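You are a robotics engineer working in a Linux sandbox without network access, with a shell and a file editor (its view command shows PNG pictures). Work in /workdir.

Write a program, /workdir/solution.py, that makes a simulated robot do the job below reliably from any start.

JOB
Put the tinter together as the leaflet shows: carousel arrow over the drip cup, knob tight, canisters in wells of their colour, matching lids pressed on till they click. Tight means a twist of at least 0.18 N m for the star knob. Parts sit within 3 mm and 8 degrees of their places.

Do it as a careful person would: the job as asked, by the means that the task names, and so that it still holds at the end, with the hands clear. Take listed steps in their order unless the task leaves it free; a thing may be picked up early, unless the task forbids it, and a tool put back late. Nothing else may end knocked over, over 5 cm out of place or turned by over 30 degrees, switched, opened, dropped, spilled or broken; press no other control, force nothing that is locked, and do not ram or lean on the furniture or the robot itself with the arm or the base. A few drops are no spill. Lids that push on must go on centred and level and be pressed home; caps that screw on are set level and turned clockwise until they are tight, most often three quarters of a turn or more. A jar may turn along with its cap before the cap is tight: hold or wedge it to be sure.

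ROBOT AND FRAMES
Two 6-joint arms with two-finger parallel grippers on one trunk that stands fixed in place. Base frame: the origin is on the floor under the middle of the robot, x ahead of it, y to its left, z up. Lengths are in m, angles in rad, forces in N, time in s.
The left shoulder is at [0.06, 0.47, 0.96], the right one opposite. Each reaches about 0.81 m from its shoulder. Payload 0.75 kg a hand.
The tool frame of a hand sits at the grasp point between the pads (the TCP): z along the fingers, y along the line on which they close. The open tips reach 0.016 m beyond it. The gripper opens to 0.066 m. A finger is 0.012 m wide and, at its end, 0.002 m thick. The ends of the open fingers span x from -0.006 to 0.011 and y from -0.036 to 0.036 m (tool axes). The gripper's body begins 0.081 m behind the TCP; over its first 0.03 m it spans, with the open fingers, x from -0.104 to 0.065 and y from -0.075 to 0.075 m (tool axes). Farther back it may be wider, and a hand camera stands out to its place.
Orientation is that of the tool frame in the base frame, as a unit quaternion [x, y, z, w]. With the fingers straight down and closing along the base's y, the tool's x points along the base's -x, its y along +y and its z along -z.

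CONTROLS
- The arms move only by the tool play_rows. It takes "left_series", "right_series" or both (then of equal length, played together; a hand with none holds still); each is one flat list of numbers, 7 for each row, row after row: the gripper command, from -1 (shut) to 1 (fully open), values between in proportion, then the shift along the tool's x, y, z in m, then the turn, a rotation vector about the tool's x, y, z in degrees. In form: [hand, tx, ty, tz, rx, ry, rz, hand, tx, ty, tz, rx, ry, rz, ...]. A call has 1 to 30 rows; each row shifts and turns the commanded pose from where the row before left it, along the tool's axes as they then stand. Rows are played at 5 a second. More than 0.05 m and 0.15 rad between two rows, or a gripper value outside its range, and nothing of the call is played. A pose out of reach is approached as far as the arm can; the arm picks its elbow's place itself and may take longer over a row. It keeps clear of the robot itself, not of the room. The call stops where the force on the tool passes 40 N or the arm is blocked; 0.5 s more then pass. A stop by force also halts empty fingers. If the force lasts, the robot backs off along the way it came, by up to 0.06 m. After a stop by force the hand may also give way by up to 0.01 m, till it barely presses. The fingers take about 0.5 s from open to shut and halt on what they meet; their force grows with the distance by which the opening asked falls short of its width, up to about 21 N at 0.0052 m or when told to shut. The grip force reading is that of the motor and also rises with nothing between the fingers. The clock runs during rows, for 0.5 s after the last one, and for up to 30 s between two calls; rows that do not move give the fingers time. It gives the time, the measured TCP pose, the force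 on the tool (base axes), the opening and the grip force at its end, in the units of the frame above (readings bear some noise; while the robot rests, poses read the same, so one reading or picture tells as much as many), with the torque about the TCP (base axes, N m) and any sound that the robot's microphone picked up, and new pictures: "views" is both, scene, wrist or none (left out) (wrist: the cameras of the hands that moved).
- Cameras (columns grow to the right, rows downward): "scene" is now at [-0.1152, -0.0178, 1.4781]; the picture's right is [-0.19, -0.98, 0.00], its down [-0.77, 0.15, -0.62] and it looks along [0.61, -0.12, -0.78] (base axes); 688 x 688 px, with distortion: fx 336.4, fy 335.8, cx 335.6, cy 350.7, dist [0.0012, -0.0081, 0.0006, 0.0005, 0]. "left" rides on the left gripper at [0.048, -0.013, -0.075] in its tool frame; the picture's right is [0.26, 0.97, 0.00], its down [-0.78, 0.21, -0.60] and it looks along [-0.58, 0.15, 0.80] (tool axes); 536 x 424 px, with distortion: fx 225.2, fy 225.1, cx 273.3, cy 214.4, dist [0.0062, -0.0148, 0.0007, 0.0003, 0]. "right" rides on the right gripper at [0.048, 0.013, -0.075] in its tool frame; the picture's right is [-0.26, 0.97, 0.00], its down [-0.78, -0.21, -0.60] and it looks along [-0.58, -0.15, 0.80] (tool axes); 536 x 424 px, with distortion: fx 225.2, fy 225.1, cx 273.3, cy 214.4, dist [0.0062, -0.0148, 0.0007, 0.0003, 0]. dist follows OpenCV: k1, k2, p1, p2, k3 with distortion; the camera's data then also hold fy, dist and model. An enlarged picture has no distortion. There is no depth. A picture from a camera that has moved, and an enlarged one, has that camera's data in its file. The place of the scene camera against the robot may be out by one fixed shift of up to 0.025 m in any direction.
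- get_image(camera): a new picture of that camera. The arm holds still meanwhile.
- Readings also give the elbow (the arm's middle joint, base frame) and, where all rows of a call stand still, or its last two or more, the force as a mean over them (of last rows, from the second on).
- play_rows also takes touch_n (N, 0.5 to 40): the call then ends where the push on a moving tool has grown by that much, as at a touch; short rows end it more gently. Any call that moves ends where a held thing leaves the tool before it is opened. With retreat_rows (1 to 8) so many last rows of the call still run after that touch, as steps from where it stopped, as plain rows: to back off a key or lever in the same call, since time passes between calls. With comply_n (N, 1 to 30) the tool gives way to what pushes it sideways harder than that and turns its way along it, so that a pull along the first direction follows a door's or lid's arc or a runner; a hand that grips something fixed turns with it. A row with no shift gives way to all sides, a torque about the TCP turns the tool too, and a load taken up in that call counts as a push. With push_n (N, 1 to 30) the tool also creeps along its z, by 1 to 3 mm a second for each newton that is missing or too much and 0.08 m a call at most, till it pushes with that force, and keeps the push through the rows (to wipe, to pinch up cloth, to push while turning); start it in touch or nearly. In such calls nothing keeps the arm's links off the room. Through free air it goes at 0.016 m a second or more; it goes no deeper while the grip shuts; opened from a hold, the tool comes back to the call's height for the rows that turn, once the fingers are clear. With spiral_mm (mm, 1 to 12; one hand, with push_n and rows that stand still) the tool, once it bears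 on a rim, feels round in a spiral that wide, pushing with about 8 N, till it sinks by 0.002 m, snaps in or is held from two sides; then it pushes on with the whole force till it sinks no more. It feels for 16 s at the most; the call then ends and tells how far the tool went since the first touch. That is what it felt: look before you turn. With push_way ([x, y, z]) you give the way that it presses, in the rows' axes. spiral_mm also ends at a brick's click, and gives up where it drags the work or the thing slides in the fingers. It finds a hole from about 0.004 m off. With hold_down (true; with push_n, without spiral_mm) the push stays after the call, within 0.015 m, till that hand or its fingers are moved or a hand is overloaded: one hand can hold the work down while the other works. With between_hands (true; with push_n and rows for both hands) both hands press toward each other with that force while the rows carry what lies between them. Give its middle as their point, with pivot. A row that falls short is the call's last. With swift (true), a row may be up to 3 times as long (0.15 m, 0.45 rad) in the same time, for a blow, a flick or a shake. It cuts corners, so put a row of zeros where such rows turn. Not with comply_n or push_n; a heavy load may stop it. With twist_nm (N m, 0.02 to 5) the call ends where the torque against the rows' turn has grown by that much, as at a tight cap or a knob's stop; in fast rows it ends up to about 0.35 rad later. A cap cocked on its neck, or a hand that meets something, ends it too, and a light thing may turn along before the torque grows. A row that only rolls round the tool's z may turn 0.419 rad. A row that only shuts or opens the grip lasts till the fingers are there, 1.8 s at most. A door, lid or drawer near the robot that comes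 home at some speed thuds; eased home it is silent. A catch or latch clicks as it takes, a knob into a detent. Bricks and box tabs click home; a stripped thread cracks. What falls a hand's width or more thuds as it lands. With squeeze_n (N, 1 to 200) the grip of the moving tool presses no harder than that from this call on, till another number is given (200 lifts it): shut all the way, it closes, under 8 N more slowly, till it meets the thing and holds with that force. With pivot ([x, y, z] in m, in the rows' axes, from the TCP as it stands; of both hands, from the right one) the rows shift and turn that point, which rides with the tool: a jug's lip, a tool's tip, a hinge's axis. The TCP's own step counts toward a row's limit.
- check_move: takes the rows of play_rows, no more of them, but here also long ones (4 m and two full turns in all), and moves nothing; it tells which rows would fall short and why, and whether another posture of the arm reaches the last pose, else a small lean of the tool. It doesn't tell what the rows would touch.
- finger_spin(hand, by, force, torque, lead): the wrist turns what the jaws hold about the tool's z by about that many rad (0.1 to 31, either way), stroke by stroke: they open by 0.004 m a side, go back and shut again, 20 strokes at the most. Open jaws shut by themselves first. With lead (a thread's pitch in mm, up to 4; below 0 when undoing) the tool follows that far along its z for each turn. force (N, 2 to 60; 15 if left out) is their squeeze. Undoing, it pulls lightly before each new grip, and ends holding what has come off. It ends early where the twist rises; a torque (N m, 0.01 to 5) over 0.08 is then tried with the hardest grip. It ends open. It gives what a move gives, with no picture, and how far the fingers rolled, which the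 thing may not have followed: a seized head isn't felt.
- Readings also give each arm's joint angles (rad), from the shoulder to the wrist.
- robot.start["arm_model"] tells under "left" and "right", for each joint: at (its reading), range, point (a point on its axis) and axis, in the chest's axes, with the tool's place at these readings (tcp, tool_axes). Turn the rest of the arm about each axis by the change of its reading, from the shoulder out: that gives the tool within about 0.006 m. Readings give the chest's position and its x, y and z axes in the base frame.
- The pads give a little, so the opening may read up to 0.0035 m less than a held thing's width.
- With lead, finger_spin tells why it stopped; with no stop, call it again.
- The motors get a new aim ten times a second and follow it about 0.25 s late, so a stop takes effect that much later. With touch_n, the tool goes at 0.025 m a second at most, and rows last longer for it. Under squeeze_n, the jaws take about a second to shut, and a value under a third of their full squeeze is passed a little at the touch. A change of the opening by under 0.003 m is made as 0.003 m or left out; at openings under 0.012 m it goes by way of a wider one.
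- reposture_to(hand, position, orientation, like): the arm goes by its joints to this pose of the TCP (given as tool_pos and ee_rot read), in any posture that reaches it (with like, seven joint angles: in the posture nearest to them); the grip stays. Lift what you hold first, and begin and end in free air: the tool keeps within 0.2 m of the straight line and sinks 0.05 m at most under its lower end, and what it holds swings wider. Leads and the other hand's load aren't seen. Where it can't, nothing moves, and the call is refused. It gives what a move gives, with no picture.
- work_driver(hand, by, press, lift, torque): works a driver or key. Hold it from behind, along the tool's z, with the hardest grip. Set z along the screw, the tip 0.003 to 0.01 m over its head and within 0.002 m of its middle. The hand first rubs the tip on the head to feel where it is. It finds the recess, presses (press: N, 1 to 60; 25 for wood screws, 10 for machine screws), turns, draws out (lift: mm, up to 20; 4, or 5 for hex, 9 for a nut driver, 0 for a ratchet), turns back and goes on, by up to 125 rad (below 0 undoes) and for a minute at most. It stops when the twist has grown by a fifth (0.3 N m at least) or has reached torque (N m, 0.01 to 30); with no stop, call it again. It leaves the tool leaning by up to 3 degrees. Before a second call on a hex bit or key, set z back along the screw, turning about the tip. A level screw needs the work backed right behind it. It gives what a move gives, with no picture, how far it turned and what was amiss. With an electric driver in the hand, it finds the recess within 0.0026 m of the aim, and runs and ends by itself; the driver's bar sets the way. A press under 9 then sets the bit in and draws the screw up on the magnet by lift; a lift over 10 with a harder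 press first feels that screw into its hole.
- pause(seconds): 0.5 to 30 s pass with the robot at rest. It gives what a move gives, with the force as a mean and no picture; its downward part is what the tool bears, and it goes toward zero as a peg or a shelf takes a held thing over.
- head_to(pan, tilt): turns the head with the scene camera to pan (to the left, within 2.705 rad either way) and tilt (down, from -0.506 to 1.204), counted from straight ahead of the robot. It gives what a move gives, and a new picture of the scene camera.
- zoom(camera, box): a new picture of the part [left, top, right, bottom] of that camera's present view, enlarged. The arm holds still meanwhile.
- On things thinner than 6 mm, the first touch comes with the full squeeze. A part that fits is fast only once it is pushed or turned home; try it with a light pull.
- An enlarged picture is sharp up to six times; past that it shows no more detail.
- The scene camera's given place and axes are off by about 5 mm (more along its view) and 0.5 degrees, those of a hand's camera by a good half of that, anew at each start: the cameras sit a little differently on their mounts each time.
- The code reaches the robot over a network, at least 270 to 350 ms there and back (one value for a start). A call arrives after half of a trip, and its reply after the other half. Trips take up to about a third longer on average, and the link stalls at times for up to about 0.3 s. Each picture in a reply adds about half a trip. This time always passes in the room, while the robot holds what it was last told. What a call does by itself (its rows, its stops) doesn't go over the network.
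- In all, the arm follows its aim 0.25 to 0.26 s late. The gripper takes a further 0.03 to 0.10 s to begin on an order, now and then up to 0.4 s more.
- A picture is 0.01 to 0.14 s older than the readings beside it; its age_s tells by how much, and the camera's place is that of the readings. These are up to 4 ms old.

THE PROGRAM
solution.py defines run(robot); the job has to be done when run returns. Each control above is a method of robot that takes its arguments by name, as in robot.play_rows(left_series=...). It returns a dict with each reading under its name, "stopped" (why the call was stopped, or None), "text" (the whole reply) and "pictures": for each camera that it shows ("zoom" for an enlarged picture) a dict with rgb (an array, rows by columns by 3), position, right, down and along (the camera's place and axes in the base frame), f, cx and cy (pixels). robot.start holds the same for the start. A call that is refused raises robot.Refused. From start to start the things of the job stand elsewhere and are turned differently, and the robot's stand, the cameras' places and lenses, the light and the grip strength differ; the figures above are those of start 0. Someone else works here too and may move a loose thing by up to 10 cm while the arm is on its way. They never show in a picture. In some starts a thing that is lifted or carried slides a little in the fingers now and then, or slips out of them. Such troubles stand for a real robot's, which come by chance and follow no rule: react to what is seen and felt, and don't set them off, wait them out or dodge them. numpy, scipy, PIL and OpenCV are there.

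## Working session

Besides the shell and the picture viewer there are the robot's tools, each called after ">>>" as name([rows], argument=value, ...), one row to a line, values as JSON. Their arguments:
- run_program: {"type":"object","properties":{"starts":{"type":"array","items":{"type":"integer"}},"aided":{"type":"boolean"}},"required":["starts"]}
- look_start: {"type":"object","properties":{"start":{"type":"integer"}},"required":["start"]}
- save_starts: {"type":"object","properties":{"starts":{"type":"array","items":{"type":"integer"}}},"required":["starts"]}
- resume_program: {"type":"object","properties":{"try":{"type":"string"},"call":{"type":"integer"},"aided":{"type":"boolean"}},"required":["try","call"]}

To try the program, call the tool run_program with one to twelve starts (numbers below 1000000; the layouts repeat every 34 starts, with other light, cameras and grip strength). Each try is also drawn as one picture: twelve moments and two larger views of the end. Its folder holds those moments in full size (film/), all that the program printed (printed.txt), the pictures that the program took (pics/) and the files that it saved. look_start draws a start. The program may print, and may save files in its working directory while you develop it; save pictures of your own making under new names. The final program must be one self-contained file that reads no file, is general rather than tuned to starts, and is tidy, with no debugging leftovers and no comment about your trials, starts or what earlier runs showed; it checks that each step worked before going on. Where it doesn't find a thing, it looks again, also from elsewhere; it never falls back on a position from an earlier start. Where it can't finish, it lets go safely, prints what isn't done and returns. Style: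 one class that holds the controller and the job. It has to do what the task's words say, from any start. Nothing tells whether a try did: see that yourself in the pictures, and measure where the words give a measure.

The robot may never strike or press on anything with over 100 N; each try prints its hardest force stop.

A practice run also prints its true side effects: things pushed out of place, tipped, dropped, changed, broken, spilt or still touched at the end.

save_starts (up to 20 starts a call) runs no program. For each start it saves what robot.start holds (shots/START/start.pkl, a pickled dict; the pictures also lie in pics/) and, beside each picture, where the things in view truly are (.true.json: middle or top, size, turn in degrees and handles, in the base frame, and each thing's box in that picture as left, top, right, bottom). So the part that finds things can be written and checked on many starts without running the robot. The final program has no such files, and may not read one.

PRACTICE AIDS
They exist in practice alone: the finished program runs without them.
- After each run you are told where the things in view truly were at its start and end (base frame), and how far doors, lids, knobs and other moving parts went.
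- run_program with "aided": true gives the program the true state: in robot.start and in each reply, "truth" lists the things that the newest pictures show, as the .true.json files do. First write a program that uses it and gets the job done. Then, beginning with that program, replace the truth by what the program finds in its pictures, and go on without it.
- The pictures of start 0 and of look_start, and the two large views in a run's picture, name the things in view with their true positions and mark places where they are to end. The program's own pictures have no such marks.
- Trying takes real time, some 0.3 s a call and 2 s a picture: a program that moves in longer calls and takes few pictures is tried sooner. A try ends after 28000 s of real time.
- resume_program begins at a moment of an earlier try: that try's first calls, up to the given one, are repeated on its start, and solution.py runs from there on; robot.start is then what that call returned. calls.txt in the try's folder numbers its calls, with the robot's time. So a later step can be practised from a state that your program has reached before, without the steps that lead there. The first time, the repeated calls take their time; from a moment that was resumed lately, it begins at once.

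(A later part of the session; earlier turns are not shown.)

View /tmp/m1.png

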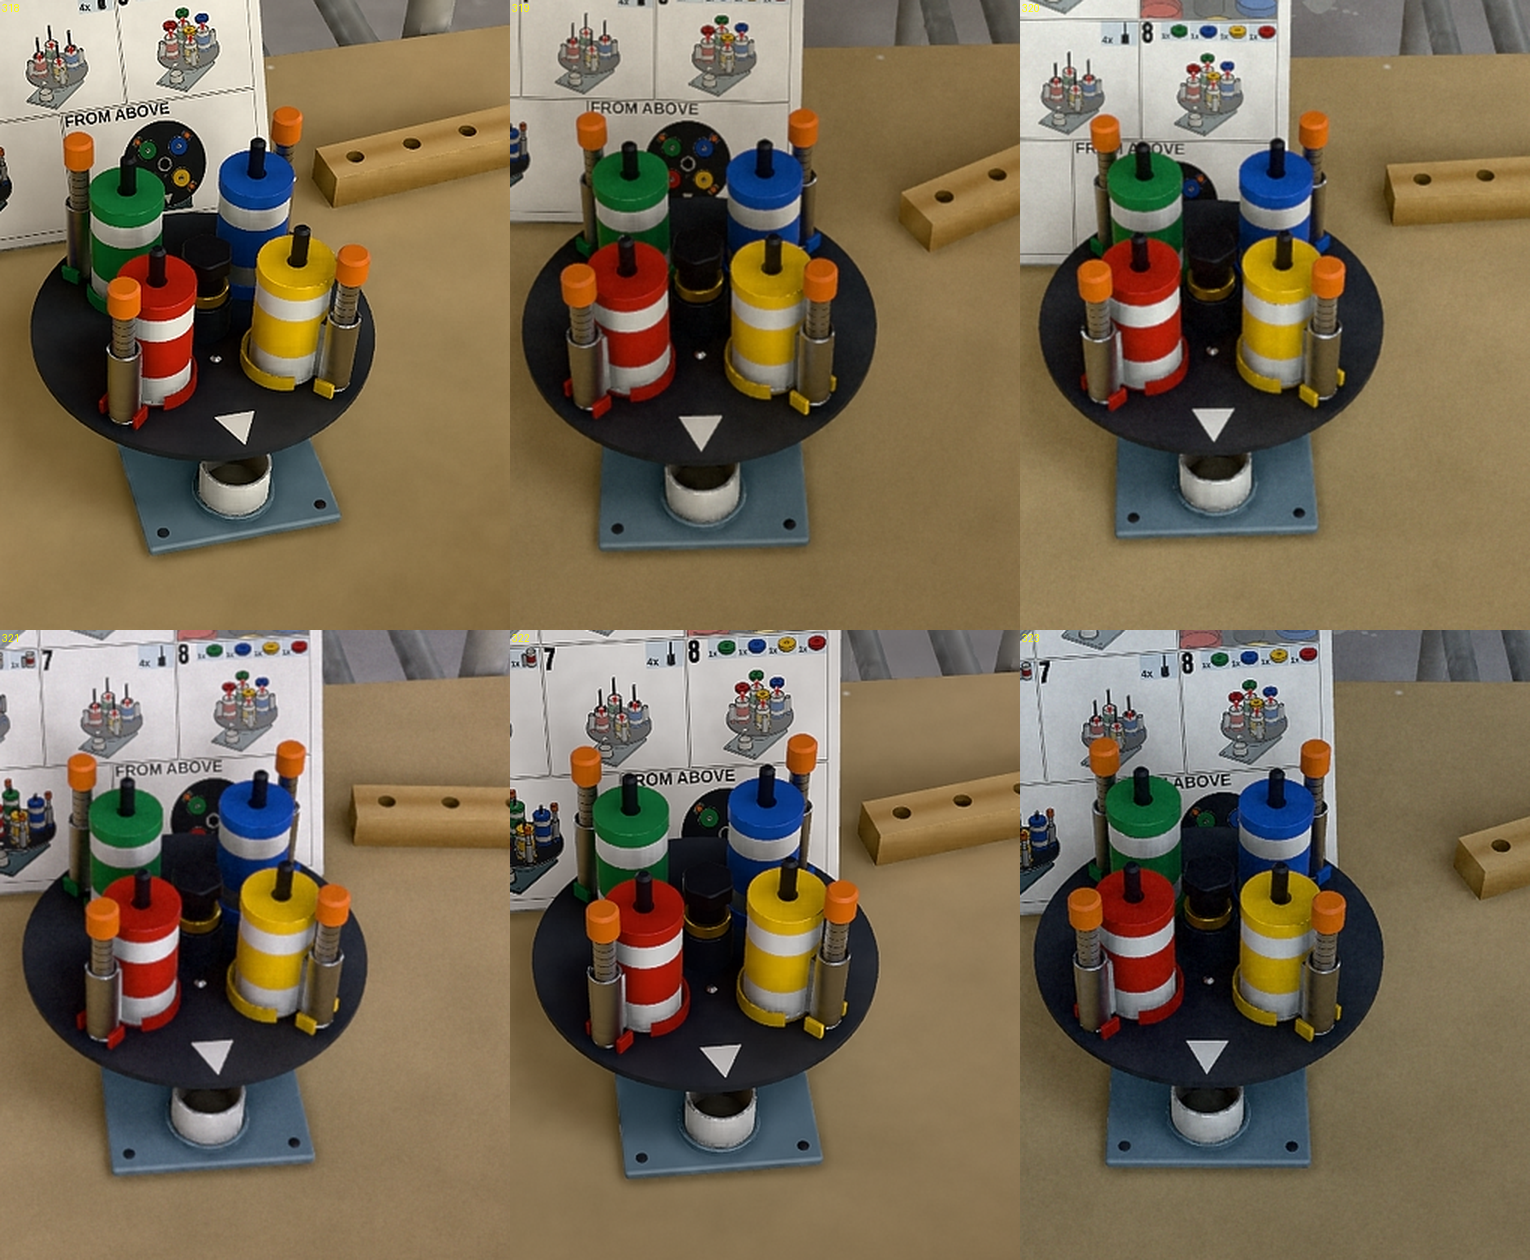

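View /tmp/m2.png

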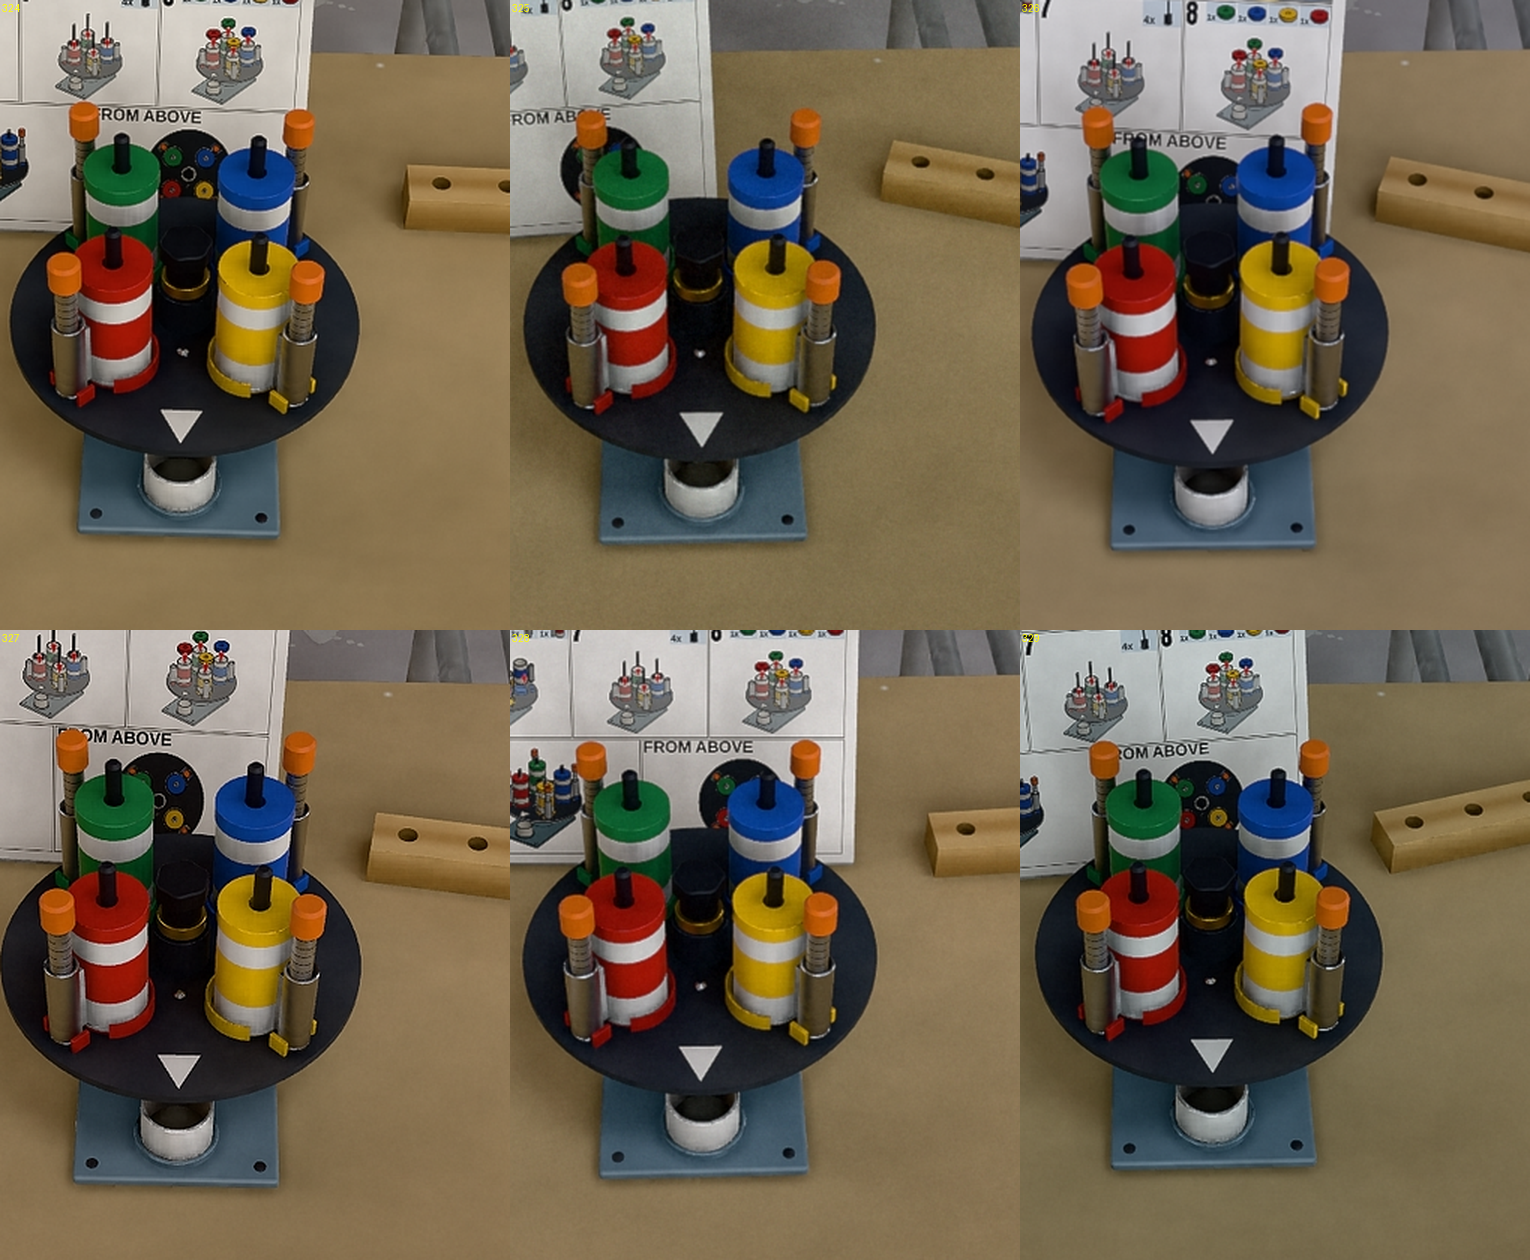

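```bash
cd /workdir && grep -n -i -E "spin|twist|click|snap" runs/052_start318/calls.txt | cut -c1-260 | head -30; echo; grep -n -i -E "finger_spin|twist|click|snap|TIGHT" solution.py | cut -c1-170
```

```text
1042:HOVER, LIFT, RACK_DEPTH, KNOB_PITCH, LID_SNAP = 20 * MM, 45 * MM, 24 * MM, 1.25 * MM, 3 * MM
1219:        self.sounds, self.twists, self.postures, self.shunned = '', [], [], []
1944:    def tighten(self, knob):
1945:        """Turns the knob clockwise, stroke by stroke, till the pads slip on it at well over the twist that is asked."""
1947:        axes, spacer, twists = knob.pose[:3, :3], self.named('spacer')[0], self.twists
1962:            twists.append(reply[arm.name + '_wrist_torque'][2])
1966:            if len(twists) > 4 and min(twists[-2:]) > np.median(twists) + 0.2:
1969:            raise RuntimeError('the knob does not get tight')
1974:        """Presses the lid with a fingertip on each side of the stirrer, harder each time, till it is heard to snap."""
1988:            lid.fast = 'snap' in self.sounds or 'click' in self.sounds
1994:            raise RuntimeError(f'the {lid.name} does not click')
1995:        lid.pose = shifted(lid.pose, -LID_SNAP * UP)
2010:            return (self.tighten if name == 'knob' else self.press_home)(part)
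```

```bash
cd /workdir && sed -n 1940,2000p solution.py; head -5 runs/052_start318/calls.txt | cut -c1-300; wc -l runs/052_start318/calls.txt; ls runs/052_start318/pics | grep -v -E "png|json" | head
```

```text
        self.put(move.arm, move.seat, move.put[2] - move.take[2], move.put[3:])

    # ---- fastening

    def tighten(self, knob):
        """Turns the knob clockwise, stroke by stroke, till the pads slip on it at well over the twist that is asked."""
        arm, way, angle = self.plan_strokes(knob)
        axes, spacer, twists = knob.pose[:3, :3], self.named('spacer')[0], self.twists

        def grasp(turn=0.0):
            return pose(knob.pose[:3, 3], axes) @ grasp_on(knob, way[1], way[2] - turn)

        def gap():
            return knob.pose[2, 3] - spacer.pose[2, 3] - 2 * spacer.shape.half[2]

        self.approach(arm, knob, grasp, way[3:], knob.handling.opening)
        turns = np.linspace(0, angle, int(angle / 0.12) + 2)
        for _ in range(int(20 * np.pi / angle)):
            self.set_jaws(arm, 0, squeeze_n=25)
            if abs(arm.width - knob.handling.width) > 5 * MM:
                raise RuntimeError('the fingers missed the knob')
            reply = self.glide(arm, *map(grasp, turns[1:]), free=False, push=1)
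            twists.append(reply[arm.name + '_wrist_torque'][2])
            knob.pose = shifted(knob.pose, -min(angle / (2 * np.pi) * KNOB_PITCH, gap()) * UP)
            self.set_jaws(arm, 40 * MM)
            self.glide(arm, *map(grasp, turns[-2::-1]))
            if len(twists) > 4 and min(twists[-2:]) > np.median(twists) + 0.2:
                break
        else:
            raise RuntimeError('the knob does not get tight')
        self.rise(arm)
        knob.pose, knob.fast = shifted(knob.pose, -gap() * UP), True

    def press_home(self, lid):
        """Presses the lid with a fingertip on each side of the stirrer, harder each time, till it is heard to snap."""
        ways = [(way[0] + np.abs(way[3:] - arm.joints).sum(), arm, way)
                for arm, _, ways in self.takes([lid]) for way in ways]
        if not ways:
            raise RuntimeError(f'no hand can press the {lid.name}')
        _, arm, way = min(ways, key=lambda option: option[0])
        axes = lid.pose[:3, :3] @ leaning(way[2], way[1])

        def tips(height):
            return pose(lid.pose[:3, 3] + (2 * lid.shape.half[2] + height) * UP - axes @ FINGERTIP, axes)

        self.approach(arm, lid, lambda: tips(5 * MM), way[3:], 20 * MM)
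        for force in (25, 34, 44, 56, 70, 85):
            self.press(arm, tips(0), force)
            lid.fast = 'snap' in self.sounds or 'click' in self.sounds
            if lid.fast:
                break
        self.glide(arm, tips(10 * MM), tips(LIFT), pace=0.012)
        if not lid.fast:
            lid.seat = perch(lid.seat)
            raise RuntimeError(f'the {lid.name} does not click')
        lid.pose = shifted(lid.pose, -LID_SNAP * UP)

    # ---- the job

    def fitted(self, name, host):
        """The part of this name that sits on the host, if there is one."""
1 1.9 s reposture_to
2 3.9 s reposture_to
3 5.5 s reposture_to
4 7.0 s reposture_to
5 7.4 s zoom
871 runs/052_start318/calls.txt
```

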